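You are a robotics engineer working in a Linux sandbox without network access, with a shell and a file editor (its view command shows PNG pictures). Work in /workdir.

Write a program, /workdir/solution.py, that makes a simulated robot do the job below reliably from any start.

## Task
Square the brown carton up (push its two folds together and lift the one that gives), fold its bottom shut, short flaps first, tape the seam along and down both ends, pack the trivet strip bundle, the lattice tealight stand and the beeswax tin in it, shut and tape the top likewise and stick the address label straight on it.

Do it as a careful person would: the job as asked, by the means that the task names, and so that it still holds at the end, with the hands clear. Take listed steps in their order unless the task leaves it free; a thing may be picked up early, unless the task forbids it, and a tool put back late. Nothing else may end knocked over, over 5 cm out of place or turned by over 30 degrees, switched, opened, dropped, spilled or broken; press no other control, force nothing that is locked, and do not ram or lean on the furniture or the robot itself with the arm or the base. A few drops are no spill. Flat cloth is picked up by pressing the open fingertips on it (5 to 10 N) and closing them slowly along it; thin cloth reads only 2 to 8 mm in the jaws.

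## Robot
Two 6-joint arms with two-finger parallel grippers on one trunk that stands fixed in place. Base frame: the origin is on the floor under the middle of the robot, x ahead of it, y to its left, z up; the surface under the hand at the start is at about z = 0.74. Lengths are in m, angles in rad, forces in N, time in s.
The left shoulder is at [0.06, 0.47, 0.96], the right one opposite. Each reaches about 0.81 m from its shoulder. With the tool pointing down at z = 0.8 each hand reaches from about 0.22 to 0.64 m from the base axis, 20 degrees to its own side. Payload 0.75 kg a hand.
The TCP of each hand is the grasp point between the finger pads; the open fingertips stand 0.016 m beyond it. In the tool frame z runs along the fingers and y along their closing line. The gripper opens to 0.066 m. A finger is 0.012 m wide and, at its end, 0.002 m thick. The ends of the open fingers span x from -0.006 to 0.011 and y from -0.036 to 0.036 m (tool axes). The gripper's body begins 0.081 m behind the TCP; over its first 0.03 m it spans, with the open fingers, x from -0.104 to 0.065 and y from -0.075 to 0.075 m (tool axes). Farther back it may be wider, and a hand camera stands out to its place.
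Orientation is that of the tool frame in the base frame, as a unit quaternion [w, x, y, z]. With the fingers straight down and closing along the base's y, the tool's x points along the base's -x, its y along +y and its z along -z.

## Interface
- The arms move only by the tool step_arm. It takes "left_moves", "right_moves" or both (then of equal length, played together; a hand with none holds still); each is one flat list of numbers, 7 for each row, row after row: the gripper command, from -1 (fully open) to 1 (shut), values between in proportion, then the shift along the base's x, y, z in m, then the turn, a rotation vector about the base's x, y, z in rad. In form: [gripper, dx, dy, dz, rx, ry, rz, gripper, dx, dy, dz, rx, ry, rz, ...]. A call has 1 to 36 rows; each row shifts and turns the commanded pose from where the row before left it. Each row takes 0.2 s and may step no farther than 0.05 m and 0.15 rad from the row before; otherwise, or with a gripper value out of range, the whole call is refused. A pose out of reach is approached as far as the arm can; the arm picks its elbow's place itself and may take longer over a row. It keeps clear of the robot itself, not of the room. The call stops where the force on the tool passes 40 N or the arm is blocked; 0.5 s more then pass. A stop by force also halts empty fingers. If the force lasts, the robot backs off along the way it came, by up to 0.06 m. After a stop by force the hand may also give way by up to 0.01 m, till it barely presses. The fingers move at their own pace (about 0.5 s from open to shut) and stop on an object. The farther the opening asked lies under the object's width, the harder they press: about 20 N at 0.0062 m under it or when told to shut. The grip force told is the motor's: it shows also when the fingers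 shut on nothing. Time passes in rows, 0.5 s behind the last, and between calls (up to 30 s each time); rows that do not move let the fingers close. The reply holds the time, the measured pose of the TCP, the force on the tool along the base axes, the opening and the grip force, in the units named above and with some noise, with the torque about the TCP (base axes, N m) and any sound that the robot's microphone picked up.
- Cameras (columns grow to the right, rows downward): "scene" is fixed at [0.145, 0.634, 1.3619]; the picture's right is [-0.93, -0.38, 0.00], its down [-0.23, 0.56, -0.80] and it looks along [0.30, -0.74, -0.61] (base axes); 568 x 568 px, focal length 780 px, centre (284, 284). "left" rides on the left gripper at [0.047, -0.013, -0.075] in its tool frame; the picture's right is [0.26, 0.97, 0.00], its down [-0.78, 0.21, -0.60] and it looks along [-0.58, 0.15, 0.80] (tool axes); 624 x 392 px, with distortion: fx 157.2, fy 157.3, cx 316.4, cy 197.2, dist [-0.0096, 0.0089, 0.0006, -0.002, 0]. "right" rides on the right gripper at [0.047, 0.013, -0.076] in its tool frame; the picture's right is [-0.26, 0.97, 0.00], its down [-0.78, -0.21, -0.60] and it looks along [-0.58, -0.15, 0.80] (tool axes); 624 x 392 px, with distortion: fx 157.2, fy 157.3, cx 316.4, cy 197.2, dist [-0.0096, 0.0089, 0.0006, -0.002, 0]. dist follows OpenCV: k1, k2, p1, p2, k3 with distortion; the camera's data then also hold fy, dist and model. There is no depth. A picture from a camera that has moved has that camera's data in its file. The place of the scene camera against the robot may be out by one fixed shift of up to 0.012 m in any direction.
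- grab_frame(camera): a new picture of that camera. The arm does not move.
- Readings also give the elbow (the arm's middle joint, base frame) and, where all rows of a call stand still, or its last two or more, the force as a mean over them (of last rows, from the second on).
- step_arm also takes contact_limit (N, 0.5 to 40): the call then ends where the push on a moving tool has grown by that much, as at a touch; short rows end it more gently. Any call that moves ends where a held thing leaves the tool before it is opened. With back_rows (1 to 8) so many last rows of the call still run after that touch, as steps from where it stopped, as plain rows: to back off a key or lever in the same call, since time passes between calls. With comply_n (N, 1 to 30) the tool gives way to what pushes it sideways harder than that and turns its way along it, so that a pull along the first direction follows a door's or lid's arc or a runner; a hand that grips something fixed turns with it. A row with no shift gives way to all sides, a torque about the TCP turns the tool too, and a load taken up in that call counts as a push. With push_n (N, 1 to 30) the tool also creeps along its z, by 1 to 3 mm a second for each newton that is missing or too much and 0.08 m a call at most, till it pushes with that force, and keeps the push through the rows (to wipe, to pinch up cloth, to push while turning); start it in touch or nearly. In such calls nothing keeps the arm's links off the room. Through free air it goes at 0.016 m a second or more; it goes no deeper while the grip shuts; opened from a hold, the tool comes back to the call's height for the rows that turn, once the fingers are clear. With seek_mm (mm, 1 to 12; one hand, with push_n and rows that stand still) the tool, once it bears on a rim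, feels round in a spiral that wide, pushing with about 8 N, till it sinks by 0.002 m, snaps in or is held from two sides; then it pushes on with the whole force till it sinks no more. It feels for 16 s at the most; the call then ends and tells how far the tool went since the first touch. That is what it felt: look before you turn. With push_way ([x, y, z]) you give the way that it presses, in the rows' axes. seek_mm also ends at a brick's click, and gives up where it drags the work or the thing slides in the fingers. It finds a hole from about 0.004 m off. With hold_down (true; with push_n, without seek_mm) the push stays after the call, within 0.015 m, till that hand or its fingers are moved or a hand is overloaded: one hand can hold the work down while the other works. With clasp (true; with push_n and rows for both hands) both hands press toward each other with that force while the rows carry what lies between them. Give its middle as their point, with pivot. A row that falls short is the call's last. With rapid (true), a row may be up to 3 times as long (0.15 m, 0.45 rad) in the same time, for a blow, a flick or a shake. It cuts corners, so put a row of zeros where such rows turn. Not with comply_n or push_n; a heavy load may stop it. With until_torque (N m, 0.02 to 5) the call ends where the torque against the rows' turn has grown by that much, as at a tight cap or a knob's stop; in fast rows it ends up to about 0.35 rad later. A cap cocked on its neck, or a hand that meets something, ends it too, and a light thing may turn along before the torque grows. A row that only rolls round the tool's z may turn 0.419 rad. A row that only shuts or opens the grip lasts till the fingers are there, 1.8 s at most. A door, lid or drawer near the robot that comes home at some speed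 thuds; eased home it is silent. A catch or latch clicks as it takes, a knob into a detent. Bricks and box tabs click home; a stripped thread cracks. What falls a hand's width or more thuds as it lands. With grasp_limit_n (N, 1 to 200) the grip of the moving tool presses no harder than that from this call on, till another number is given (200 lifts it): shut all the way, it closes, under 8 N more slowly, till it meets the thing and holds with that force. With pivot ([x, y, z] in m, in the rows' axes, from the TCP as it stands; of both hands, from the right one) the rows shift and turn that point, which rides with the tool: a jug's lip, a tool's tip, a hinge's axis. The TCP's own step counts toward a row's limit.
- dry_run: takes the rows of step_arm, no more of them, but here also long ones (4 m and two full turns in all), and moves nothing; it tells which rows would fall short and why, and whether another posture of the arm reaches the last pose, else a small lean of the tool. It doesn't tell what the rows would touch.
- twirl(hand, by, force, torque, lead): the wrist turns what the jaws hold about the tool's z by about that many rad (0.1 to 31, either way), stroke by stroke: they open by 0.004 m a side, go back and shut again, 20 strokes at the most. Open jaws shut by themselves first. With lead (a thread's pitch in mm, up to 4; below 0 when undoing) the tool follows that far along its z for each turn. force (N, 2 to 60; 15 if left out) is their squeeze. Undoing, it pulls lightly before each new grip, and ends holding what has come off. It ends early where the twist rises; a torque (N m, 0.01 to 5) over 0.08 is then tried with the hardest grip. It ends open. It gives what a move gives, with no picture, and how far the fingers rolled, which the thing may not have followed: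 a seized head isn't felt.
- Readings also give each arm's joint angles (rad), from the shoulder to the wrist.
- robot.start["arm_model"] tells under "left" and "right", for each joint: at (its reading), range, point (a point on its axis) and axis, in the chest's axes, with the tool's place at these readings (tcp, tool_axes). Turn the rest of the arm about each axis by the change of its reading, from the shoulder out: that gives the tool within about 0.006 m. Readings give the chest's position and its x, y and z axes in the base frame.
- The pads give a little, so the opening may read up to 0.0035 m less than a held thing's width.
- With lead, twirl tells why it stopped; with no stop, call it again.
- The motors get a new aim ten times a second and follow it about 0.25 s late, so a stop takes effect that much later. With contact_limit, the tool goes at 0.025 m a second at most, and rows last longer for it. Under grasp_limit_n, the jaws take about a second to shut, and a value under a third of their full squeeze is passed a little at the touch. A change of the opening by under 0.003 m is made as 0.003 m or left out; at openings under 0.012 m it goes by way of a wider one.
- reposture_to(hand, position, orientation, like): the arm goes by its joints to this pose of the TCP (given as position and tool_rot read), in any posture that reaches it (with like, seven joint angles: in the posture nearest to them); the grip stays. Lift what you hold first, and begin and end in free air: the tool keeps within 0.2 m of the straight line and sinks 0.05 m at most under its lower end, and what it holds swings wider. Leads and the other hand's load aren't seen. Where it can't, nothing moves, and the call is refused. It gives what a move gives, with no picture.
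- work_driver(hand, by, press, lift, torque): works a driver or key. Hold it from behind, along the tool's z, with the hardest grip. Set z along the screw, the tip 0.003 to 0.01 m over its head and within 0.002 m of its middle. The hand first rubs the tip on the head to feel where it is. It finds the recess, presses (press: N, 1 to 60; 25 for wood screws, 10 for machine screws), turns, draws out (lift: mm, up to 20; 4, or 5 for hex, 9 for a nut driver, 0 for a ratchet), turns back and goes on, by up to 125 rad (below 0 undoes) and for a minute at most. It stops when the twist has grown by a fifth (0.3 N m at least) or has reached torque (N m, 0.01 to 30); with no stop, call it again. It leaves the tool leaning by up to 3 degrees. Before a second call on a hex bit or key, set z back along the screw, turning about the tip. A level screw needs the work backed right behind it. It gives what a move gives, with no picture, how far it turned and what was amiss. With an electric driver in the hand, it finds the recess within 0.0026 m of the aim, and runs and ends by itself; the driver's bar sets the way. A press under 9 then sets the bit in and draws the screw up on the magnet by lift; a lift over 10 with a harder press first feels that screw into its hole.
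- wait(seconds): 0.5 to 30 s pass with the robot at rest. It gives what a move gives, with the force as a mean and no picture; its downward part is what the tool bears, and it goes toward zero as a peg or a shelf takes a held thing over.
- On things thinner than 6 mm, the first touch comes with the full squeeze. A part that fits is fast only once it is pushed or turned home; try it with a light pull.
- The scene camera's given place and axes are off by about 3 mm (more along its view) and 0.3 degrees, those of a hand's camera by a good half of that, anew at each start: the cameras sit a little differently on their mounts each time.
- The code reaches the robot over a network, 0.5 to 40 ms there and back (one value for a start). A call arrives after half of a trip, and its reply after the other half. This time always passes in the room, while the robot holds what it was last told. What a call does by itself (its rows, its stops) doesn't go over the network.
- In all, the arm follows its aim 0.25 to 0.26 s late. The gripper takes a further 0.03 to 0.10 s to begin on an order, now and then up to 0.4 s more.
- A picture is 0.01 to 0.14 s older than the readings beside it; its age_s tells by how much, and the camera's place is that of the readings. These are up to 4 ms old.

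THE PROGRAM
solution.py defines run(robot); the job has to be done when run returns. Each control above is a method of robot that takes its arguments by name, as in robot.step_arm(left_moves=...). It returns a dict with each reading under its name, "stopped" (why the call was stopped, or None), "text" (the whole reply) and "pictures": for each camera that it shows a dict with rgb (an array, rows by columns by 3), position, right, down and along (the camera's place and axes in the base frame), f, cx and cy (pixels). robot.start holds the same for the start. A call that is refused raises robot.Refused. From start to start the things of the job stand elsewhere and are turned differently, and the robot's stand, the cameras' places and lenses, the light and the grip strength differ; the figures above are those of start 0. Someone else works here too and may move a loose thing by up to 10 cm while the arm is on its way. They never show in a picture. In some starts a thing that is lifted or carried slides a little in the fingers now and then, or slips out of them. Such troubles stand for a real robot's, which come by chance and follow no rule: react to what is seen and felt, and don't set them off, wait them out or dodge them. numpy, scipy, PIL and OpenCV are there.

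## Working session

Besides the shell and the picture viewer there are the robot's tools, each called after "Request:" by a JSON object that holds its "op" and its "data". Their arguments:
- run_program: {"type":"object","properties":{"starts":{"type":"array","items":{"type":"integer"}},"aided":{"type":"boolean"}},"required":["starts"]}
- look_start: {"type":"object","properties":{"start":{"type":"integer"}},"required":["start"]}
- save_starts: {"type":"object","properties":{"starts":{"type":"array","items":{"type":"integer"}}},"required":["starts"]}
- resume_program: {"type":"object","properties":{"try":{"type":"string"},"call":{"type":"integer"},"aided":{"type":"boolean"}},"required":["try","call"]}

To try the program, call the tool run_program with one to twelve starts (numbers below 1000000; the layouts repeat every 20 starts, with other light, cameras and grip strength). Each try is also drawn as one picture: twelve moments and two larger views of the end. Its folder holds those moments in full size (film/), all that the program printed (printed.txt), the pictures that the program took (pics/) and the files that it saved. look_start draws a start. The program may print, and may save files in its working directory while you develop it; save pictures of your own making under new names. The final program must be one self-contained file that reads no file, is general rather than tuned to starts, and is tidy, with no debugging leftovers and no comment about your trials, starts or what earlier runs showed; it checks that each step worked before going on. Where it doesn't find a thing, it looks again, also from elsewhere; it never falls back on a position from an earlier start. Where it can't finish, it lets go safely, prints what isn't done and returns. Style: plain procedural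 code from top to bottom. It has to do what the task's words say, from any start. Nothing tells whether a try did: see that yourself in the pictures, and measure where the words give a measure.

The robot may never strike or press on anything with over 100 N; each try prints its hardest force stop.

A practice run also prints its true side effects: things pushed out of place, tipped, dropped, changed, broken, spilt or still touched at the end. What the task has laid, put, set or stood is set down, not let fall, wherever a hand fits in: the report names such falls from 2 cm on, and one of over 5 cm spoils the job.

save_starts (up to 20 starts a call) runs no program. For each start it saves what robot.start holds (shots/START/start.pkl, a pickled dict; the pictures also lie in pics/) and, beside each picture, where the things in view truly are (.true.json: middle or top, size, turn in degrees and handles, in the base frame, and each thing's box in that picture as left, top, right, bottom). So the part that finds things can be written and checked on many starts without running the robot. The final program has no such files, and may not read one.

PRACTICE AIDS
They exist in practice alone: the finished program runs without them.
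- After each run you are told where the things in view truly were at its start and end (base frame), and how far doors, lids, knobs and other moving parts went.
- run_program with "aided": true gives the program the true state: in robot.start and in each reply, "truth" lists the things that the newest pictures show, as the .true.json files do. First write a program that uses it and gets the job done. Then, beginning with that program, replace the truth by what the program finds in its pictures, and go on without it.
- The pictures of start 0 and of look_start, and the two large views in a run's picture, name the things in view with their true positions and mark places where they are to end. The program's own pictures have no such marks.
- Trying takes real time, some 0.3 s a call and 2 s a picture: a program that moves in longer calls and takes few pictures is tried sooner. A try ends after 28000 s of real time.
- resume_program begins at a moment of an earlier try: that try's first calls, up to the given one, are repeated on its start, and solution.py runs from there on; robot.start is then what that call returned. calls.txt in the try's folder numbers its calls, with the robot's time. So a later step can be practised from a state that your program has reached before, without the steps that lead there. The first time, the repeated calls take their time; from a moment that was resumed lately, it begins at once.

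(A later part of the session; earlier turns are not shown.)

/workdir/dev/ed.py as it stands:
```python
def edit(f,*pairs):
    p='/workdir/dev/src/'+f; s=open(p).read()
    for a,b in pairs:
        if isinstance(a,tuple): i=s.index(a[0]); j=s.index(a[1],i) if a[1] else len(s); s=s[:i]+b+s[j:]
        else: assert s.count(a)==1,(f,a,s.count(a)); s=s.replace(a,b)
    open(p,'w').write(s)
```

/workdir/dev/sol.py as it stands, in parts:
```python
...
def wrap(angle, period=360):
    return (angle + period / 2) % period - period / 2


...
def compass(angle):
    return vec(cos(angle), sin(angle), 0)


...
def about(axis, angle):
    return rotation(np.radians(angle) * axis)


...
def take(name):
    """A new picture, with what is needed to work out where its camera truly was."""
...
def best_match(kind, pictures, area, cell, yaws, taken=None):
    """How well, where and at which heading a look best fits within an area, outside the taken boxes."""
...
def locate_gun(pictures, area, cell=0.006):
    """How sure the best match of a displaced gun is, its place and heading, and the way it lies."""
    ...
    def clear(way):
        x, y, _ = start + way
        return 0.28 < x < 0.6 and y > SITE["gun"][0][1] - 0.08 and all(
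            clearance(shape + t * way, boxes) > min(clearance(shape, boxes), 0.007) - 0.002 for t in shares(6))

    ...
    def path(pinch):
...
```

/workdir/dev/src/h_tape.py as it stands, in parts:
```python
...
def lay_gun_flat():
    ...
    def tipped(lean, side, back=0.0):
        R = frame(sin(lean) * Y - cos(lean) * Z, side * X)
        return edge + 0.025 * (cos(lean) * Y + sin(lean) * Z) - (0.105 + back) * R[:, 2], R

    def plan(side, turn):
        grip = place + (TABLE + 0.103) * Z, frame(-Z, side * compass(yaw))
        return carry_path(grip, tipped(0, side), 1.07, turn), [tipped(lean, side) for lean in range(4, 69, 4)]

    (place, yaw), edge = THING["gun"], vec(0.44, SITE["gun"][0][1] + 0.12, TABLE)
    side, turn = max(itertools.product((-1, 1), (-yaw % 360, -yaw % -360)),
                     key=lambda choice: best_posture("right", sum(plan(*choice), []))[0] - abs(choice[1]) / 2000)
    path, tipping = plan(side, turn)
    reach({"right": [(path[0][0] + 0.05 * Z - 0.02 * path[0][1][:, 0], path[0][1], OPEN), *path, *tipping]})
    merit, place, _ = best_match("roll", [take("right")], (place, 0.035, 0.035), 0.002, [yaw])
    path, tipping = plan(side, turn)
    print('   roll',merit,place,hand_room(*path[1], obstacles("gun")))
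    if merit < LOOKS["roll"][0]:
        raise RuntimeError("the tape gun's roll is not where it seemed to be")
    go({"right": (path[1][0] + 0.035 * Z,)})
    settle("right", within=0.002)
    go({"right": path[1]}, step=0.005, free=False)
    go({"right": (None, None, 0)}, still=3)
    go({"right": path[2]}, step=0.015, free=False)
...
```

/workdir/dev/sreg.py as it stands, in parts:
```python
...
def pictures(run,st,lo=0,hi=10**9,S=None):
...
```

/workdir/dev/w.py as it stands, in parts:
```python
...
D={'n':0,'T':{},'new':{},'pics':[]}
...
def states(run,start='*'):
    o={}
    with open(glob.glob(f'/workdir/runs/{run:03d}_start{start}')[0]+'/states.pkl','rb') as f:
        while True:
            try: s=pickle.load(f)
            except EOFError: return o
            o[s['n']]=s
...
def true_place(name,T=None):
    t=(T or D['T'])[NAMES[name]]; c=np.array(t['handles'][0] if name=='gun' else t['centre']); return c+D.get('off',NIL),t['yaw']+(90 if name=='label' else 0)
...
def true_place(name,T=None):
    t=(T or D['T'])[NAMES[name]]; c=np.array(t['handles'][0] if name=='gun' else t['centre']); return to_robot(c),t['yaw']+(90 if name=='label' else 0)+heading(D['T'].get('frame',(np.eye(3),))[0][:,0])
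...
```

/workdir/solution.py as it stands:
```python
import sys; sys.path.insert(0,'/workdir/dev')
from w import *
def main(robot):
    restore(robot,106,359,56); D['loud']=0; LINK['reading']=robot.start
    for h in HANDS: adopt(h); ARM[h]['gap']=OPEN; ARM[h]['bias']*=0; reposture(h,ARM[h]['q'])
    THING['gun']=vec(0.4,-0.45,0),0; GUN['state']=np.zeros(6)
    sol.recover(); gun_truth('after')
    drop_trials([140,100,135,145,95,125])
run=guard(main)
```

Request:
{"op": "resume_program", "data": {"try": "105_start56", "call": 413, "aided": true}}

```text
start 56: the program ran to its end; ended at 910 s after 42 calls; force stops 0; side effects: none; picture: runs/107_start56/film.png
truly, at the start (base frame, m): brown carton middle [0.437, -0.248, 0.742], turned -90.0 degrees; trivet strip bundle middle [0.352, -0.036, 0.749], turned 100.0 degrees; brown carton inside top [0.392, -0.248, 0.813], turned -90.0 degrees; lattice tealight stand middle [0.453, -0.083, 0.76], turned -161.0 degrees; beeswax tin middle [0.267, -0.069, 0.75], turned 131.0 degrees; address label middle [0.5, 0.076, 0.815], turned -108.0 degrees; label feeder middle [0.525, 0.068, 0.777], turned -108.0 degrees; brown carton back wall middle [0.437, -0.388, 0.751], turned to 178.0 degrees (shut 90.0, open 0.0); brown carton back top flap middle [0.523, -0.388, 0.751], turned to 0.0 degrees (shut 90.0, open 0.0); brown carton back bottom flap middle [0.35, -0.388, 0.751], turned to 0.0 degrees (shut 90.0, open 0.0); brown carton left wall middle [0.437, -0.213, 0.748], turned to 2.0 degrees (shut 90.0, open 0.0); brown carton front top flap middle [0.523, -0.248, 0.742], turned to 0.0 degrees (shut 90.0, open 0.0); brown carton front bottom flap middle [0.35, -0.248, 0.742], turned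 to 0.0 degrees (shut 90.0, open 0.0); brown carton left top flap middle [0.519, -0.213, 0.748], turned to 0.0 degrees (shut 90.0, open 0.0); leaflet middle [0.702, -0.293, 0.873], turned -87.0 degrees; brown carton left bottom flap middle [0.354, -0.213, 0.748], turned to 0.0 degrees (shut 90.0, open 0.0)
truly, at the end (base frame, m): brown carton middle [0.25, -0.152, 0.861], turned -84.0 degrees; trivet strip bundle middle [0.338, 0.086, 0.749], turned 0.0 degrees; brown carton inside top [0.322, -0.145, 0.906], turned -84.0 degrees; lattice tealight stand middle [0.263, 0.152, 0.76], turned -179.0 degrees; beeswax tin middle [0.263, 0.026, 0.75], turned 163.0 degrees; address label middle [0.5, 0.076, 0.815], turned -108.0 degrees; brown carton right bottom flap middle [0.329, -0.216, 0.908], turned to 90.0 degrees (shut 90.0, open 0.0); red tape gun middle [0.318, -0.417, 0.769], turned 118.0 degrees; brown carton right top flap middle [0.332, -0.251, 0.779], turned to 1.5 degrees (shut 90.0, open 0.0); brown carton back bottom flap middle [0.358, -0.142, 0.912], turned to 90.3 degrees (shut 90.0, open 0.0); brown carton front bottom flap middle [0.286, -0.148, 0.912], turned to 90.3 degrees (shut 90.0, open 0.0); brown carton back wall middle [0.394, -0.139, 0.861], turned to 90.5 degrees (shut 90.0, open 0.0); brown carton left bottom flap middle [0.315, -0.074, 0.908], turned to 90.0 degrees (shut 90.0, open 0.0); brown carton front top flap middle [0.25, -0.152, 0.775], turned to -0.2 degrees (shut 90.0, open 0.0); brown carton left wall middle [0.312, -0.039, 0.861], turned to 89.5 degrees (shut 90.0, open 0.0); leaflet middle [0.702, -0.293, 0.873], turned -87.0 degrees
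truly, parts that move: brown carton back wall turns from 90 (shut) to 0 (open) degrees: 178 at the start, 45 to 178 on the way, 90.5 at the end; brown carton back top flap turns from 90 (shut) to 0 (open) degrees: 0 at the start, -0.4 to 1.8 on the way, 0.9 at the end; brown carton back bottom flap turns from 90 (shut) to 0 (open) degrees: 0 at the start, 0 to 90.3 on the way, 90.3 at the end; brown carton left wall turns from 90 (shut) to 0 (open) degrees: 2 at the start, 2 to 135 on the way, 89.5 at the end; brown carton front top flap turns from 90 (shut) to 0 (open) degrees: 0 at the start, -0.2 to 2.1 on the way, -0.2 at the end; brown carton front bottom flap turns from 90 (shut) to 0 (open) degrees: 0 at the start, -0.9 to 90.4 on the way, 90.3 at the end; brown carton left top flap turns from 90 (shut) to 0 (open) degrees: 0 at the start, 0 to 0 on the way, -0 at the end; brown carton left bottom flap turns from 90 (shut) to 0 (open) degrees: 0 at the start, 0 to 140.1 on the way, 90 at the end
```

```bash
cd /workdir; dev/g 107 56
```

```text
 gun [0.397 -0.548 0.758] 102.0 'tilt' 90 'mid' [0.379 -0.459 0.786]
 found gun [0.378 -0.416 0 ] 96 -21 truly [0.388 -0.55 0.758] 101 90
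 roll 0.6877269179115552 [0.358 -0.384 0 ] 0.035304097256630654
 STOP 401 stopped in row 11 right hand: the held thing left the tool; the commanded pose is now the measured one []
ABORT RuntimeError'a move was cut short stopped in row 11 right hand: the held thing left the tool; the commanded pose is now the measured one' ['main
```

```bash
cd /workdir; cat > /tmp/e1.py <<'EOF'
import sys; sys.path.insert(0,'/workdir/dev')
from ed import edit
edit('h_tape.py',
('(0.105 + back)','(0.099 + back)'),('(TABLE + 0.103)','(TABLE + 0.097)'),
('''    merit, place, _ = best_match("roll", [take("right")], (place, 0.035, 0.035), 0.002, [yaw])
''','''    merit, seen, _ = best_match("roll", [take("right")], (place, 0.03, 0.03), 0.002, [yaw])
    place = seen + (place - seen) @ compass(yaw) * compass(yaw)
'''))
EOF
python3 /tmp/e1.py; dev/final; sed -i 's/    sol.recover(); gun_truth(.after.)/    try: sol.recover()\n    except RuntimeError as e: print("FAILED",e); sol.recover()\n    gun_truth("after")/' solution.py
```

```text
(no output)
```

Request:
{"op": "resume_program", "data": {"try": "105_start56", "call": 413, "aided": true}}

```text
start 56: the program ran to its end; ended at 2679 s after 914 calls; force stops 0; side effects: none; picture: runs/108_start56/film.png
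truly, at the start (base frame, m): brown carton middle [0.437, -0.248, 0.742], turned -90.0 degrees; trivet strip bundle middle [0.352, -0.036, 0.749], turned 100.0 degrees; brown carton inside top [0.392, -0.248, 0.813], turned -90.0 degrees; lattice tealight stand middle [0.453, -0.083, 0.76], turned -161.0 degrees; beeswax tin middle [0.267, -0.069, 0.75], turned 131.0 degrees; address label middle [0.5, 0.076, 0.815], turned -108.0 degrees; label feeder middle [0.525, 0.068, 0.777], turned -108.0 degrees; brown carton back wall middle [0.437, -0.388, 0.751], turned to 178.0 degrees (shut 90.0, open 0.0); brown carton back top flap middle [0.523, -0.388, 0.751], turned to 0.0 degrees (shut 90.0, open 0.0); brown carton back bottom flap middle [0.35, -0.388, 0.751], turned to 0.0 degrees (shut 90.0, open 0.0); brown carton left wall middle [0.437, -0.213, 0.748], turned to 2.0 degrees (shut 90.0, open 0.0); brown carton front top flap middle [0.523, -0.248, 0.742], turned to 0.0 degrees (shut 90.0, open 0.0); brown carton front bottom flap middle [0.35, -0.248, 0.742], turned to 0.0 degrees (shut 90.0, open 0.0); brown carton left top flap middle [0.519, -0.213, 0.748], turned to 0.0 degrees (shut 90.0, open 0.0); leaflet middle [0.702, -0.293, 0.873], turned -87.0 degrees; brown carton left bottom flap middle [0.354, -0.213, 0.748], turned to 0.0 degrees (shut 90.0, open 0.0)
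truly, at the end (base frame, m): brown carton middle [0.271, -0.179, 0.861], turned -86.0 degrees; trivet strip bundle middle [0.338, 0.086, 0.749], turned 0.0 degrees; brown carton inside top [0.343, -0.174, 0.906], turned -86.0 degrees; lattice tealight stand middle [0.263, 0.152, 0.76], turned -179.0 degrees; beeswax tin middle [0.263, 0.026, 0.75], turned 163.0 degrees; address label middle [0.5, 0.076, 0.815], turned -108.0 degrees; brown carton right bottom flap middle [0.348, -0.245, 0.908], turned to 89.9 degrees (shut 90.0, open 0.0); brown carton left bottom flap middle [0.338, -0.103, 0.908], turned to 89.9 degrees (shut 90.0, open 0.0); brown carton right wall middle [0.351, -0.281, 0.861], turned to 89.7 degrees (shut 90.0, open 0.0); brown carton left wall middle [0.335, -0.068, 0.861], turned to 89.7 degrees (shut 90.0, open 0.0); brown carton front bottom flap middle [0.307, -0.177, 0.912], turned to 90.3 degrees (shut 90.0, open 0.0); brown carton back bottom flap middle [0.379, -0.172, 0.912], turned to 90.3 degrees (shut 90.0, open 0.0); brown carton right top flap middle [0.35, -0.28, 0.779], turned to 1.2 degrees (shut 90.0, open 0.0); brown carton back wall middle [0.414, -0.169, 0.861], turned to 90.3 degrees (shut 90.0, open 0.0); brown carton left top flap middle [0.335, -0.068, 0.779], turned to 0.0 degrees (shut 90.0, open 0.0); brown carton front top flap middle [0.271, -0.179, 0.775], turned to -0.5 degrees (shut 90.0, open 0.0)
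truly, parts that move: brown carton back wall turns from 90 (shut) to 0 (open) degrees: 178 at the start, 90.3 to 178 on the way, 90.3 at the end; brown carton back top flap turns from 90 (shut) to 0 (open) degrees: 0 at the start, 0 to 2.1 on the way, 1.4 at the end; brown carton back bottom flap turns from 90 (shut) to 0 (open) degrees: 0 at the start, 0 to 90.3 on the way, 90.3 at the end; brown carton left wall turns from 90 (shut) to 0 (open) degrees: 2 at the start, 2 to 89.7 on the way, 89.7 at the end; brown carton front top flap turns from 90 (shut) to 0 (open) degrees: 0 at the start, -1.4 to 0.8 on the way, -0.5 at the end; brown carton front bottom flap turns from 90 (shut) to 0 (open) degrees: 0 at the start, 0 to 90.4 on the way, 90.3 at the end; brown carton left top flap turns from 90 (shut) to 0 (open) degrees: 0 at the start, 0 to 0 on the way, 0 at the end; brown carton left bottom flap turns from 90 (shut) to 0 (open) degrees: 0 at the start, 0 to 90 on the way, 89.9 at the end
```

```bash
cd /workdir; dev/g 108 56
```

```text
 gun [0.397 -0.548 0.758] 102.0 'tilt' 90 'mid' [0.379 -0.459 0.786]
 found gun [0.378 -0.416 0 ] 96 -21 truly [0.388 -0.55 0.758] 101 90
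 roll 0.6618955722985732 [0.3611 -0.4178 0 ] 0.04764311581846028
 STOP 404 stopped in row 16 right hand: the held thing left the tool; the commanded pose is now the measured one []
FAILED a move was cut short stopped in row 16 right hand: the held thing left the tool; the commanded pose is now the measured one
 gun [0.312 -0.509 0.758] 4.0 'tilt' 90 'mid' [0.402 -0.503 0.786]
 found gun [0.432 -0.506 0 ] 0 -21 truly [0.303 -0.51 0.758] 3 90
 roll 0.6174297148933727 [0.432 -0.508 0 ] 0.1306100145914951
MARK lay_gun_flat call 458 t 1030.2
 found gun [0.3 -0.566 0 ] -6 fallen gun truly [0.304 -0.561 0.761] -3 176
MARK recover call 495 t 1122.2
 gun after [0.296 -0.646 0.769] 7.0 'tilt' 0 'mid' [0.386 -0.617 0.769]
DROP 140 tape_down row 4 of 9 call 544 at [0.34 -0.55 1.04]
 gun None
 found gun [0.27 -0.53 0 ] 72 -21 truly [0.229 -0.656 0.769] 67 0
 roll 0.515892443755922 [0.2417 -0.5208 0 ] 0.017678493161920654
MARK lay_gun_flat call 590 t 1283.6
 found gun [0.276 -0.542 0 ] 66 -21 truly [0.229 -0.656 0.769] 67 0
 roll 0.4783315224171206 [0.2465 -0.5289 0 ] 0.022196218374264203
MARK lay_gun_flat call 621 t 1360.8
 found gun [0.228 -0.668 0 ] 60 gun truly [0.229 -0.656 0.769] 67 0
MARK drag_gun -> True call 648 t 1435.0
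 found gun [0.384 -0.482 0 ] 66 -21 truly [0.34 -0.596 0.769] 67 0
 roll 0.4828374030889257 [0.3562 -0.4696 0 ] 0.08770720692716757
MARK lay_gun_flat call 678 t 1499.9
Trying again as the tape gun could not be brought back.
 RETRY at call 678 ['recover' 2347 'fetch_gun' 1983]
 gun None
 found gun [0.354 -0.584 0 ] 66 gun truly [0.34 -0.596 0.769] 67 0
MARK recover call 734 t 1615.6
DROP 100 tape_down row 1 of 6 call 761 at [0.35 -0.54 1.05]
 gun [0.379 -0.577 0.758] 98.0 'tilt' 90 'mid' [0.367 -0.487 0.786]
 found gun [0.354 -0.464 0 ] 96 -21 truly [0.369 -0.578 0.758] 97 90
 roll 0.6164800348876637 [0.358 -0.4636 0 ] 0.08490531230574475
MARK lay_gun_flat call 815 t 1774.6
 found gun [0.306 -0.548 0 ] -6 fallen gun truly [0.314 -0.537 0.761] -5 176
 STOP 844 stopped in row 10 right hand: the held thing left the tool; the commanded pose is now the measured one []
Trying again as a move was cut short stopped in row 10 right hand: the held thing left the tool; the commanded pose is now the measured one.
 RETRY at call 844 ['recover' 2347 'fetch_gun' 1982 'put_gun' 1900 'swing' 387 'follow' 297 'send' 266]
 gun None
 found gun [0.594 -0.746 0 ] 90 fallen gun truly [0.616 -0.757 0.761] 100 176
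MARK drag_gun -> True call 885 t 1931.5
 found gun [0.432 -0.734 0 ] 96 fallen gun truly [0.432 -0.727 0.761] 102 176
MARK recover call 918 t 2009.1
DROP 135 tape_down row 2 of 3 call 962 at [0.35 -0.57 0.94]
MARK recover call 980 t 2109.7
DROP 145 tape_half row 1 of 7 call 1028 at [0.35 -0.51 1.09]
 gun [0.218 -0.258 0.838] -39.0 'tilt' 90 'mid' [0.288 -0.315 0.808]
 found gun [0.33 -0.332 0 ] -36 -3 truly [0.212 -0.258 0.838] -40 90
 roll 0.5355591513721614 [0.3176 -0.349 0 ] 0.010082857799808342
MARK lay_gun_flat call 1073 t 2282.7
 found gun [0.3 -0.638 0 ] 0 gun truly [0.298 -0.635 0.769] 5 0
MARK recover call 1107 t 2369.9
DROP 95 tape_down row 2 of 6 call 1133 at [0.35 -0.44 1.15]
 gun [0.361 -0.334 0.761] -45.0 'tilt' 176 'mid' [0.415 -0.412 0.767]
 found gun [0.348 -0.338 0 ] -48 fallen gun truly [0.354 -0.335 0.761] -46 176
MARK drag_gun -> True call 1174 t 2505.5
 found gun [0.348 -0.53 0 ] -42 fallen gun truly [0.357 -0.525 0.761] -45 176
MARK recover call 1208 t 2577.6
DROP 125 tape_down row 1 of 9 call 1255 at [0.36 -0.53 0.96]
MARK recover call 1273 t 2679.1
```

```bash
cd /workdir; cat > /tmp/t16.py <<'EOF'
import sys,re; sys.path.insert(0,'/workdir/dev')
from sreg import *
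ALL=dict(GUN_LIES); out=[]
for r,s in ((108,56),(107,56),(104,52),(103,52),(102,52),(101,52)):
    S=states(r,s); L=[l for l in open(f'/workdir/runs/{r}_start{s}/printed.txt') if l.startswith('MARK search_for')]
    for l in L:
        hi=int(l.split(' call ')[1].split()[0]); n=max(k for k in S if k<=hi); st=S[n]
        BELIEF.update(st['BELIEF']); THING.clear(); THING.update(st['THING']); D['T']=st['T']; SITE.update(st['SITE']); ARM.update(st['ARM'])
        P=pictures(r,s,hi-22,hi,S)[-6:]
        if len(P)<3 or 'red tape gun' not in D['T']: continue
        c,yaw=true_place('gun'); tilt=D['T']['red tape gun']['tilt']; out.append((r,hi,P,dict(BELIEF),c,yaw,tilt,SITE['gun']))
        A=(vec(0.42, SITE["gun"][0][1] + 0.22, 0), 0.32, 0.42); res=[]
        for keys in (('gun',),('fallen gun',),ON_ROLL):
            GUN_LIES.clear(); GUN_LIES.update({k:ALL[k] for k in keys}); m,p,y,lie=locate_gun(P,A); h=p+about(Z,y)@ALL[lie][0][2]
            res.append('%s %.2f (%d %d) %d'%(lie,m,*(1000*(h-c)@about(Z,yaw))[:2],wrap(y-yaw)))
        print(r,hi,len(P),'tilt',tilt,'z',c[2],'|',' | '.join(res))
pickle.dump([(r,hi,[{k:v for k,v in p.items() if k in('name','place','axes','focal','centre','lens','joints','clear','red','card','white')} for p in P],*x) for r,hi,P,*x in out],open('/tmp/gunsets.pkl','wb'))
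EOF
python3 /tmp/t16.py
```

```text
bash: 24112 Killed                     python3 /tmp/t16.py
```

```bash
cd /workdir && dev/final && cp dev/final.py solution.py && wc -l solution.py && head -50 solution.py && ls
```

```text
2412 solution.py
"""Erects a carton, tapes its bottom, packs three goods, tapes its top and labels it.

The program first calibrates both arms and all cameras on the flat carton. From then on it
fits a model of the carton to the edges in its pictures before and after every step.
Lengths are in m, forces in N, joint angles in rad and all other angles in degrees.
"""
import contextlib
import functools
import itertools

import cv2
import numpy as np
from scipy.ndimage import maximum_filter1d
from scipy.spatial.transform import Rotation

X, Y, Z = np.eye(3)
NIL = np.zeros(3)
TABLE = 0.74


# ---------------------------------------------------------------- geometry

def vec(*values):
    return np.array(values, float)


def unit(v):
    return v / np.linalg.norm(v)


def level(v):
    return v * vec(1, 1, 0)


def cos(angle):
    return np.cos(np.radians(angle))


def sin(angle):
    return np.sin(np.radians(angle))


def wrap(angle, period=360):
    return (angle + period / 2) % period - period / 2


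def heading(v):
    return np.degrees(np.arctan2(v[1], v[0]))


dev
pics
runs
shots
solution.py
start0
```

Request:
{"op": "run_program", "data": {"starts": [60,61,62,63,64,65]}}

```text
start 60: the program ran to its end; ended at 1440 s after 720 calls; force stops 0; side effects: none; picture: runs/109_start60/film.png
truly, at the start (base frame, m): brown carton middle [0.432, -0.167, 0.742], turned -102.0 degrees; trivet strip bundle middle [0.407, 0.17, 0.749], turned 53.0 degrees; brown carton inside top [0.388, -0.158, 0.813], turned -102.0 degrees; lattice tealight stand middle [0.354, 0.035, 0.76], turned -85.0 degrees; beeswax tin middle [0.269, 0.103, 0.75], turned -73.0 degrees; address label middle [0.556, 0.117, 0.815], turned -61.0 degrees; brown carton left bottom flap middle [0.359, -0.116, 0.748], turned to 0.0 degrees (shut 90.0, open 0.0); brown carton front bottom flap middle [0.348, -0.149, 0.742], turned to 0.0 degrees (shut 90.0, open 0.0); brown carton left wall middle [0.439, -0.133, 0.748], turned to 2.0 degrees (shut 90.0, open 0.0); brown carton back bottom flap middle [0.319, -0.286, 0.751], turned to 0.0 degrees (shut 90.0, open 0.0); brown carton back wall middle [0.404, -0.304, 0.751], turned to 178.0 degrees (shut 90.0, open 0.0); brown carton right bottom flap middle [0.316, -0.321, 0.744], turned to -0.0 degrees (shut 90.0, open 0.0); brown carton left top flap middle [0.52, -0.149, 0.748], turned to 0.0 degrees (shut 90.0, open 0.0); label feeder middle [0.579, 0.129, 0.777], turned -61.0 degrees; brown carton right wall middle [0.396, -0.338, 0.744], turned to 2.0 degrees (shut 90.0, open 0.0); brown carton front top flap middle [0.517, -0.185, 0.742], turned to 0.0 degrees (shut 90.0, open 0.0)
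truly, at the end (base frame, m): brown carton middle [0.393, -0.173, 0.792], turned -89.0 degrees; address label middle [0.346, -0.174, 0.845], turned -180.0 degrees; red tape gun middle [0.449, -0.541, 0.769], turned 8.0 degrees; brown carton right top flap middle [0.322, -0.246, 0.839], turned to 90.0 degrees (shut 90.0, open 0.0); brown carton right wall middle [0.323, -0.282, 0.792], turned to 89.2 degrees (shut 90.0, open 0.0); brown carton front top flap middle [0.357, -0.174, 0.843], turned to 90.3 degrees (shut 90.0, open 0.0); brown carton back top flap middle [0.285, -0.177, 0.843], turned to 90.3 degrees (shut 90.0, open 0.0); brown carton left top flap middle [0.32, -0.104, 0.839], turned to 90.0 degrees (shut 90.0, open 0.0); brown carton back wall middle [0.249, -0.178, 0.792], turned to 90.8 degrees (shut 90.0, open 0.0); leaflet middle [0.658, -0.192, 0.873], turned -97.0 degrees
truly, parts that move: brown carton left bottom flap turns from 90 (shut) to 0 (open) degrees: 0 at the start, 0 to 140 on the way, 89.7 at the end; brown carton front bottom flap turns from 90 (shut) to 0 (open) degrees: 0 at the start, -1.2 to 90.4 on the way, 90 at the end; brown carton left wall turns from 90 (shut) to 0 (open) degrees: 2 at the start, 2 to 135 on the way, 89.2 at the end; brown carton back bottom flap turns from 90 (shut) to 0 (open) degrees: 0 at the start, 0 to 90.4 on the way, 90 at the end; brown carton back wall turns from 90 (shut) to 0 (open) degrees: 178 at the start, 45 to 178 on the way, 90.8 at the end; brown carton right bottom flap turns from 90 (shut) to 0 (open) degrees: -0 at the start, -0 to 140 on the way, 89.7 at the end; brown carton left top flap turns from 90 (shut) to 0 (open) degrees: 0 at the start, 0 to 139.8 on the way, 90 at the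 end; brown carton right wall turns from 90 (shut) to 0 (open) degrees: 2 at the start, 2 to 135 on the way, 89.2 at the end

start 61: the program ran to its end; ended at 1697 s after 876 calls; force stops 0; side effects: none; picture: runs/109_start61/film.png
truly, at the start (base frame, m): brown carton middle [0.283, -0.157, 0.742], turned -102.0 degrees; trivet strip bundle middle [0.407, 0.162, 0.749], turned 38.0 degrees; brown carton inside top [0.24, -0.148, 0.813], turned -102.0 degrees; lattice tealight stand middle [0.403, 0.044, 0.76], turned 45.0 degrees; beeswax tin middle [0.232, 0.049, 0.75], turned -67.0 degrees; address label middle [0.539, 0.097, 0.815], turned -96.0 degrees; brown carton front top flap middle [0.367, -0.176, 0.742], turned to 0.0 degrees (shut 90.0, open 0.0); brown carton left top flap middle [0.371, -0.141, 0.748], turned to 0.0 degrees (shut 90.0, open 0.0); leaflet middle [0.57, -0.262, 0.873], turned -91.0 degrees; brown carton back top flap middle [0.337, -0.313, 0.751], turned to 0.0 degrees (shut 90.0, open 0.0); brown carton left wall middle [0.291, -0.123, 0.748], turned to 2.0 degrees (shut 90.0, open 0.0); brown carton back wall middle [0.253, -0.294, 0.751], turned to 178.0 degrees (shut 90.0, open 0.0); label feeder middle [0.565, 0.095, 0.777], turned -96.0 degrees; brown carton left bottom flap middle [0.21, -0.105, 0.748], turned to 0.0 degrees (shut 90.0, open 0.0); brown carton front bottom flap middle [0.199, -0.139, 0.742], turned to 0.0 degrees (shut 90.0, open 0.0); brown carton back bottom flap middle [0.169, -0.275, 0.751], turned to 0.0 degrees (shut 90.0, open 0.0)
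truly, at the end (base frame, m): brown carton middle [0.402, -0.176, 0.792], turned -87.0 degrees; address label middle [0.355, -0.18, 0.845], turned -176.0 degrees; red tape gun middle [0.384, -0.578, 0.769], turned -1.0 degrees; brown carton right top flap middle [0.334, -0.252, 0.839], turned to 90.0 degrees (shut 90.0, open 0.0); brown carton right wall middle [0.336, -0.287, 0.792], turned to 89.6 degrees (shut 90.0, open 0.0); leaflet middle [0.578, -0.26, 0.873], turned -92.0 degrees; brown carton front top flap middle [0.366, -0.178, 0.843], turned to 90.3 degrees (shut 90.0, open 0.0); brown carton back top flap middle [0.294, -0.183, 0.843], turned to 90.3 degrees (shut 90.0, open 0.0); brown carton back wall middle [0.259, -0.185, 0.792], turned to 90.4 degrees (shut 90.0, open 0.0); brown carton left top flap middle [0.326, -0.11, 0.839], turned to 90.0 degrees (shut 90.0, open 0.0)
truly, parts that move: brown carton front top flap turns from 90 (shut) to 0 (open) degrees: 0 at the start, -100.2 to 90.4 on the way, 90.3 at the end; brown carton left top flap turns from 90 (shut) to 0 (open) degrees: 0 at the start, 0 to 140.3 on the way, 90 at the end; brown carton back top flap turns from 90 (shut) to 0 (open) degrees: 0 at the start, -89.9 to 90.4 on the way, 90.3 at the end; brown carton left wall turns from 90 (shut) to 0 (open) degrees: 2 at the start, 2 to 135 on the way, 89.6 at the end; brown carton back wall turns from 90 (shut) to 0 (open) degrees: 178 at the start, 45 to 178 on the way, 90.4 at the end; brown carton left bottom flap turns from 90 (shut) to 0 (open) degrees: 0 at the start, 0 to 139.9 on the way, 89.7 at the end; brown carton front bottom flap turns from 90 (shut) to 0 (open) degrees: 0 at the start, -0.7 to 90.4 on the way, 90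 at the end; brown carton back bottom flap turns from 90 (shut) to 0 (open) degrees: 0 at the start, 0 to 90.4 on the way, 90 at the end

start 62: the program ran to its end; ended at 1534 s after 804 calls; force stops 0; side effects: none; picture: runs/109_start62/film.png
truly, at the start (base frame, m): brown carton middle [0.371, -0.112, 0.742], turned -94.0 degrees; trivet strip bundle middle [0.488, 0.189, 0.749], turned 120.0 degrees; brown carton inside top [0.326, -0.11, 0.813], turned -94.0 degrees; lattice tealight stand middle [0.52, 0.034, 0.76], turned -112.0 degrees; beeswax tin middle [0.327, 0.083, 0.75], turned 36.0 degrees; address label middle [0.62, 0.187, 0.815], turned -103.0 degrees; brown carton left wall middle [0.373, -0.077, 0.748], turned to 2.0 degrees (shut 90.0, open 0.0); brown carton left bottom flap middle [0.291, -0.072, 0.748], turned to 0.0 degrees (shut 90.0, open 0.0); brown carton front bottom flap middle [0.285, -0.107, 0.742], turned to 0.0 degrees (shut 90.0, open 0.0); brown carton back wall middle [0.362, -0.252, 0.751], turned to 178.0 degrees (shut 90.0, open 0.0); brown carton back bottom flap middle [0.276, -0.247, 0.751], turned to 0.0 degrees (shut 90.0, open 0.0); brown carton left top flap middle [0.455, -0.083, 0.748], turned to 0.0 degrees (shut 90.0, open 0.0); brown carton front top flap middle [0.457, -0.118, 0.742], turned to 0.0 degrees (shut 90.0, open 0.0); brown carton back top flap middle [0.448, -0.257, 0.751], turned to 0.0 degrees (shut 90.0, open 0.0); label feeder middle [0.645, 0.181, 0.777], turned -103.0 degrees; leaflet middle [0.694, -0.168, 0.873], turned -91.0 degrees
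truly, at the end (base frame, m): brown carton middle [0.407, -0.189, 0.792], turned -93.0 degrees; address label middle [0.362, -0.188, 0.845], turned 177.0 degrees; red tape gun middle [0.457, -0.53, 0.769], turned 24.0 degrees; brown carton right top flap middle [0.332, -0.258, 0.839], turned to 90.0 degrees (shut 90.0, open 0.0); brown carton right wall middle [0.331, -0.293, 0.792], turned to 89.3 degrees (shut 90.0, open 0.0); brown carton front top flap middle [0.372, -0.187, 0.843], turned to 90.3 degrees (shut 90.0, open 0.0); brown carton back top flap middle [0.299, -0.186, 0.843], turned to 90.3 degrees (shut 90.0, open 0.0); brown carton back wall middle [0.264, -0.184, 0.792], turned to 90.7 degrees (shut 90.0, open 0.0); brown carton left top flap middle [0.339, -0.116, 0.839], turned to 90.0 degrees (shut 90.0, open 0.0)
truly, parts that move: brown carton left wall turns from 90 (shut) to 0 (open) degrees: 2 at the start, 2 to 135 on the way, 89.3 at the end; brown carton left bottom flap turns from 90 (shut) to 0 (open) degrees: 0 at the start, 0 to 139.9 on the way, 89.7 at the end; brown carton front bottom flap turns from 90 (shut) to 0 (open) degrees: 0 at the start, -0.2 to 90.4 on the way, 90 at the end; brown carton back wall turns from 90 (shut) to 0 (open) degrees: 178 at the start, 45 to 178 on the way, 90.7 at the end; brown carton back bottom flap turns from 90 (shut) to 0 (open) degrees: 0 at the start, 0 to 90.3 on the way, 90 at the end; brown carton left top flap turns from 90 (shut) to 0 (open) degrees: 0 at the start, 0 to 139.5 on the way, 90 at the end; brown carton front top flap turns from 90 (shut) to 0 (open) degrees: 0 at the start, -101.7 to 90.4 on the way, 90.3 at the end; brown carton back top flap turns from 90 (shut) to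 0 (open) degrees: 0 at the start, -92.1 to 90.4 on the way, 90.3 at the end

start 63: the program ran to its end; ended at 1585 s after 802 calls; force stops 0; side effects: none; picture: runs/109_start63/film.png
truly, at the start (base frame, m): trivet strip bundle middle [0.382, 0.078, 0.749], turned 86.0 degrees; brown carton inside top [0.362, -0.141, 0.813], turned -97.0 degrees; lattice tealight stand middle [0.506, 0.057, 0.76], turned -37.0 degrees; beeswax tin middle [0.25, 0.019, 0.75], turned 80.0 degrees; address label middle [0.592, 0.118, 0.815], turned -91.0 degrees; brown carton left bottom flap middle [0.329, -0.102, 0.748], turned to 0.0 degrees (shut 90.0, open 0.0); brown carton front bottom flap middle [0.321, -0.136, 0.742], turned to 0.0 degrees (shut 90.0, open 0.0); brown carton back bottom flap middle [0.303, -0.275, 0.751], turned to 0.0 degrees (shut 90.0, open 0.0); brown carton left wall middle [0.411, -0.112, 0.748], turned to 2.0 degrees (shut 90.0, open 0.0); brown carton back wall middle [0.389, -0.286, 0.751], turned to 178.0 degrees (shut 90.0, open 0.0); brown carton right bottom flap middle [0.303, -0.31, 0.744], turned to -0.0 degrees (shut 90.0, open 0.0); brown carton right wall middle [0.385, -0.321, 0.744], turned to 2.0 degrees (shut 90.0, open 0.0); brown carton left top flap middle [0.492, -0.122, 0.748], turned to 0.0 degrees (shut 90.0, open 0.0); brown carton front top flap middle [0.492, -0.157, 0.742], turned to 0.0 degrees (shut 90.0, open 0.0); brown carton back top flap middle [0.475, -0.296, 0.751], turned to 0.0 degrees (shut 90.0, open 0.0); brown carton right top flap middle [0.467, -0.331, 0.744], turned to -0.0 degrees (shut 90.0, open 0.0)
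truly, at the end (base frame, m): brown carton middle [0.395, -0.181, 0.792], turned -90.0 degrees; address label middle [0.348, -0.181, 0.845], turned 179.0 degrees; brown carton right top flap middle [0.323, -0.254, 0.839], turned to 90.0 degrees (shut 90.0, open 0.0); brown carton right wall middle [0.323, -0.29, 0.792], turned to 89.1 degrees (shut 90.0, open 0.0); red tape gun middle [0.527, -0.556, 0.769], turned 4.0 degrees; brown carton front top flap middle [0.359, -0.181, 0.843], turned to 90.3 degrees (shut 90.0, open 0.0); brown carton back top flap middle [0.287, -0.184, 0.843], turned to 90.3 degrees (shut 90.0, open 0.0); brown carton back wall middle [0.251, -0.184, 0.792], turned to 90.9 degrees (shut 90.0, open 0.0)
truly, parts that move: brown carton left bottom flap turns from 90 (shut) to 0 (open) degrees: 0 at the start, 0 to 140.6 on the way, 89.7 at the end; brown carton front bottom flap turns from 90 (shut) to 0 (open) degrees: 0 at the start, -0.6 to 90.4 on the way, 90 at the end; brown carton back bottom flap turns from 90 (shut) to 0 (open) degrees: 0 at the start, 0 to 90.4 on the way, 90 at the end; brown carton left wall turns from 90 (shut) to 0 (open) degrees: 2 at the start, 2 to 135 on the way, 89.1 at the end; brown carton back wall turns from 90 (shut) to 0 (open) degrees: 178 at the start, 45 to 178 on the way, 90.9 at the end; brown carton right bottom flap turns from 90 (shut) to 0 (open) degrees: -0 at the start, -0 to 140.2 on the way, 89.7 at the end; brown carton right wall turns from 90 (shut) to 0 (open) degrees: 2 at the start, 2 to 135 on the way, 89.1 at the end; brown carton left top flap turns from 90 (shut) to 0 (open) degrees: 0 at the start, 0 to 140.5 on the way, 90 at the end

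start 64: the program ran to its end; ended at 344 s after 158 calls; force stops 0; side effects: none; picture: runs/109_start64/film.png
truly, at the start (base frame, m): brown carton middle [0.401, -0.321, 0.742], turned -113.0 degrees; trivet strip bundle middle [0.422, -0.046, 0.749], turned -63.0 degrees; brown carton inside top [0.36, -0.303, 0.813], turned -113.0 degrees; lattice tealight stand middle [0.557, -0.211, 0.76], turned -149.0 degrees; beeswax tin middle [0.335, 0.112, 0.75], turned 38.0 degrees; address label middle [0.606, 0.041, 0.815], turned -67.0 degrees; brown carton back bottom flap middle [0.267, -0.416, 0.751], turned to 0.0 degrees (shut 90.0, open 0.0); brown carton front bottom flap middle [0.322, -0.287, 0.742], turned to 0.0 degrees (shut 90.0, open 0.0); brown carton left bottom flap middle [0.339, -0.256, 0.748], turned to 0.0 degrees (shut 90.0, open 0.0); brown carton back wall middle [0.347, -0.449, 0.751], turned to 178.0 degrees (shut 90.0, open 0.0); brown carton left wall middle [0.415, -0.288, 0.748], turned to 2.0 degrees (shut 90.0, open 0.0); brown carton back top flap middle [0.426, -0.483, 0.751], turned to 0.0 degrees (shut 90.0, open 0.0); brown carton front top flap middle [0.481, -0.354, 0.742], turned to 0.0 degrees (shut 90.0, open 0.0); brown carton left top flap middle [0.491, -0.32, 0.748], turned to 0.0 degrees (shut 90.0, open 0.0); red tape gun middle [0.43, -0.685, 0.769], turned 15.0 degrees; label feeder middle [0.63, 0.051, 0.777], turned -67.0 degrees
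truly, at the end (base frame, m): brown carton middle [0.244, -0.144, 0.742], turned -45.0 degrees; trivet strip bundle middle [0.481, 0.014, 0.749], turned -44.0 degrees; brown carton inside top [0.212, -0.176, 0.813], turned -45.0 degrees; lattice tealight stand middle [0.511, 0.097, 0.76], turned -49.0 degrees; beeswax tin middle [0.335, 0.112, 0.75], turned 38.0 degrees; address label middle [0.606, 0.041, 0.815], turned -67.0 degrees; red tape gun middle [0.43, -0.685, 0.769], turned 15.0 degrees; brown carton back bottom flap middle [0.282, -0.304, 0.751], turned to 0.0 degrees (shut 90.0, open 0.0); brown carton back wall middle [0.343, -0.243, 0.751], turned to 178.0 degrees (shut 90.0, open 0.0); brown carton back top flap middle [0.404, -0.182, 0.751], turned to 0.0 degrees (shut 90.0, open 0.0); label feeder middle [0.63, 0.051, 0.777], turned -67.0 degrees; brown carton left top flap middle [0.277, -0.061, 0.748], turned to 0.0 degrees (shut 90.0, open 0.0)
truly, parts that move: brown carton back bottom flap turns from 90 (shut) to 0 (open) degrees: 0 at the start, 0 to 0 on the way, 0 at the end; brown carton front bottom flap turns from 90 (shut) to 0 (open) degrees: 0 at the start, 0 to 0 on the way, 0 at the end; brown carton left bottom flap turns from 90 (shut) to 0 (open) degrees: 0 at the start, 0 to 0 on the way, 0 at the end; brown carton back wall turns from 90 (shut) to 0 (open) degrees: 178 at the start, 178 to 178 on the way, 178 at the end; brown carton left wall turns from 90 (shut) to 0 (open) degrees: 2 at the start, 2 to 2 on the way, 2 at the end; brown carton back top flap turns from 90 (shut) to 0 (open) degrees: 0 at the start, 0 to 0 on the way, 0 at the end; brown carton front top flap turns from 90 (shut) to 0 (open) degrees: 0 at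 the start, 0 to 0 on the way, 0 at the end; brown carton left top flap turns from 90 (shut) to 0 (open) degrees: 0 at the start, 0 to 0 on the way, 0 at the end
Trying again, as a move was cut short (no room).
Trying again, as a move was cut short (no room).
Trying again, as a move was cut short (no room).
Trying again, as a move was cut short (no room).
Stopped, as a move was cut short (no room). Not done: square the carton up, fold the bottom shut, tape the bottom, turn the carton over, pack the goods, fold the top shut, tape the top, stick the label on.

start 65: the program ran to its end; ended at 1617 s after 813 calls; force stops 1, the hardest at 40 N; side effects: none; picture: runs/109_start65/film.png
truly, at the start (base frame, m): brown carton middle [0.272, -0.1, 0.742], turned -79.0 degrees; trivet strip bundle middle [0.411, 0.157, 0.749], turned 84.0 degrees; brown carton inside top [0.228, -0.108, 0.813], turned -79.0 degrees; lattice tealight stand middle [0.438, 0.007, 0.76], turned 8.0 degrees; beeswax tin middle [0.339, 0.095, 0.75], turned -4.0 degrees; address label middle [0.526, 0.139, 0.815], turned -73.0 degrees; brown carton left top flap middle [0.346, -0.05, 0.748], turned to 0.0 degrees (shut 90.0, open 0.0); brown carton front top flap middle [0.357, -0.084, 0.742], turned to 0.0 degrees (shut 90.0, open 0.0); brown carton left wall middle [0.265, -0.065, 0.748], turned to 2.0 degrees (shut 90.0, open 0.0); brown carton back top flap middle [0.382, -0.221, 0.751], turned to 0.0 degrees (shut 90.0, open 0.0); brown carton back wall middle [0.297, -0.237, 0.751], turned to 178.0 degrees (shut 90.0, open 0.0); brown carton left bottom flap middle [0.184, -0.08, 0.748], turned to 0.0 degrees (shut 90.0, open 0.0); brown carton front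 bottom flap middle [0.187, -0.115, 0.742], turned to 0.0 degrees (shut 90.0, open 0.0); brown carton back bottom flap middle [0.212, -0.253, 0.751], turned to 0.0 degrees (shut 90.0, open 0.0); label feeder middle [0.551, 0.147, 0.777], turned -73.0 degrees; leaflet middle [0.713, -0.184, 0.873], turned -91.0 degrees
truly, at the end (base frame, m): brown carton middle [0.384, -0.174, 0.792], turned -89.0 degrees; address label middle [0.338, -0.176, 0.845], turned 180.0 degrees; red tape gun middle [0.427, -0.54, 0.769], turned 26.0 degrees; brown carton right top flap middle [0.313, -0.248, 0.839], turned to 90.0 degrees (shut 90.0, open 0.0); brown carton right wall middle [0.314, -0.284, 0.792], turned to 89.1 degrees (shut 90.0, open 0.0); brown carton front top flap middle [0.348, -0.175, 0.843], turned to 90.3 degrees (shut 90.0, open 0.0); brown carton back top flap middle [0.276, -0.179, 0.843], turned to 90.3 degrees (shut 90.0, open 0.0); brown carton back wall middle [0.24, -0.18, 0.792], turned to 90.9 degrees (shut 90.0, open 0.0); brown carton left top flap middle [0.311, -0.106, 0.839], turned to 90.0 degrees (shut 90.0, open 0.0)
truly, parts that move: brown carton left top flap turns from 90 (shut) to 0 (open) degrees: 0 at the start, -0.5 to 139.9 on the way, 90 at the end; brown carton front top flap turns from 90 (shut) to 0 (open) degrees: 0 at the start, -103.3 to 90.4 on the way, 90.3 at the end; brown carton left wall turns from 90 (shut) to 0 (open) degrees: 2 at the start, 2 to 135 on the way, 89.1 at the end; brown carton back top flap turns from 90 (shut) to 0 (open) degrees: 0 at the start, -89.4 to 90.4 on the way, 90.3 at the end; brown carton back wall turns from 90 (shut) to 0 (open) degrees: 178 at the start, 45 to 178 on the way, 90.9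 at the end; brown carton left bottom flap turns from 90 (shut) to 0 (open) degrees: 0 at the start, 0 to 139.9 on the way, 89.7 at the end; brown carton front bottom flap turns from 90 (shut) to 0 (open) degrees: 0 at the start, -1.1 to 90.4 on the way, 90 at the end; brown carton back bottom flap turns from 90 (shut) to 0 (open) degrees: 0 at the start, -1.1 to 90.3 on the way, 90 at the end
Trying again, as a move was cut short (stopped in row 6 (left hand): the force on the tool passed its limit at 40 N (the readings are from after the stop); the commanded pose is now the measured one).
```

```bash
cd /workdir && ls runs/109_start64 && cat runs/109_start64/printed.txt | head -30 && tail -30 runs/109_start64/calls.txt | cut -c1-200
```

```text
calls.txt
film
film.png
pics
printed.txt
solution.py
Trying again, as a move was cut short (no room).
Trying again, as a move was cut short (no room).
Trying again, as a move was cut short (no room).
Trying again, as a move was cut short (no room).
Stopped, as a move was cut short (no room). Not done: square the carton up, fold the bottom shut, tape the bottom, turn the carton over, pack the goods, fold the top shut, tape the top, stick the label on.
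129 286.7 s step_arm
130 289.8 s step_arm
131 289.8 s grab_frame
132 289.9 s grab_frame
133 293.4 s step_arm
134 295.0 s step_arm
135 296.7 s step_arm
136 299.0 s step_arm
137 299.7 s reposture_to
138 301.3 s step_arm
139 303.2 s step_arm
140 305.3 s step_arm
141 306.0 s reposture_to
142 313.8 s step_arm
143 315.1 s step_arm
144 315.1 s grab_frame
145 315.1 s grab_frame
146 324.7 s step_arm
147 327.8 s step_arm
148 327.8 s grab_frame
149 327.8 s grab_frame
150 331.5 s step_arm
151 333.0 s step_arm
152 334.7 s step_arm
153 337.1 s step_arm
154 337.8 s reposture_to
155 339.3 s step_arm
156 341.2 s step_arm
157 343.4 s step_arm
158 344.2 s reposture_to
```

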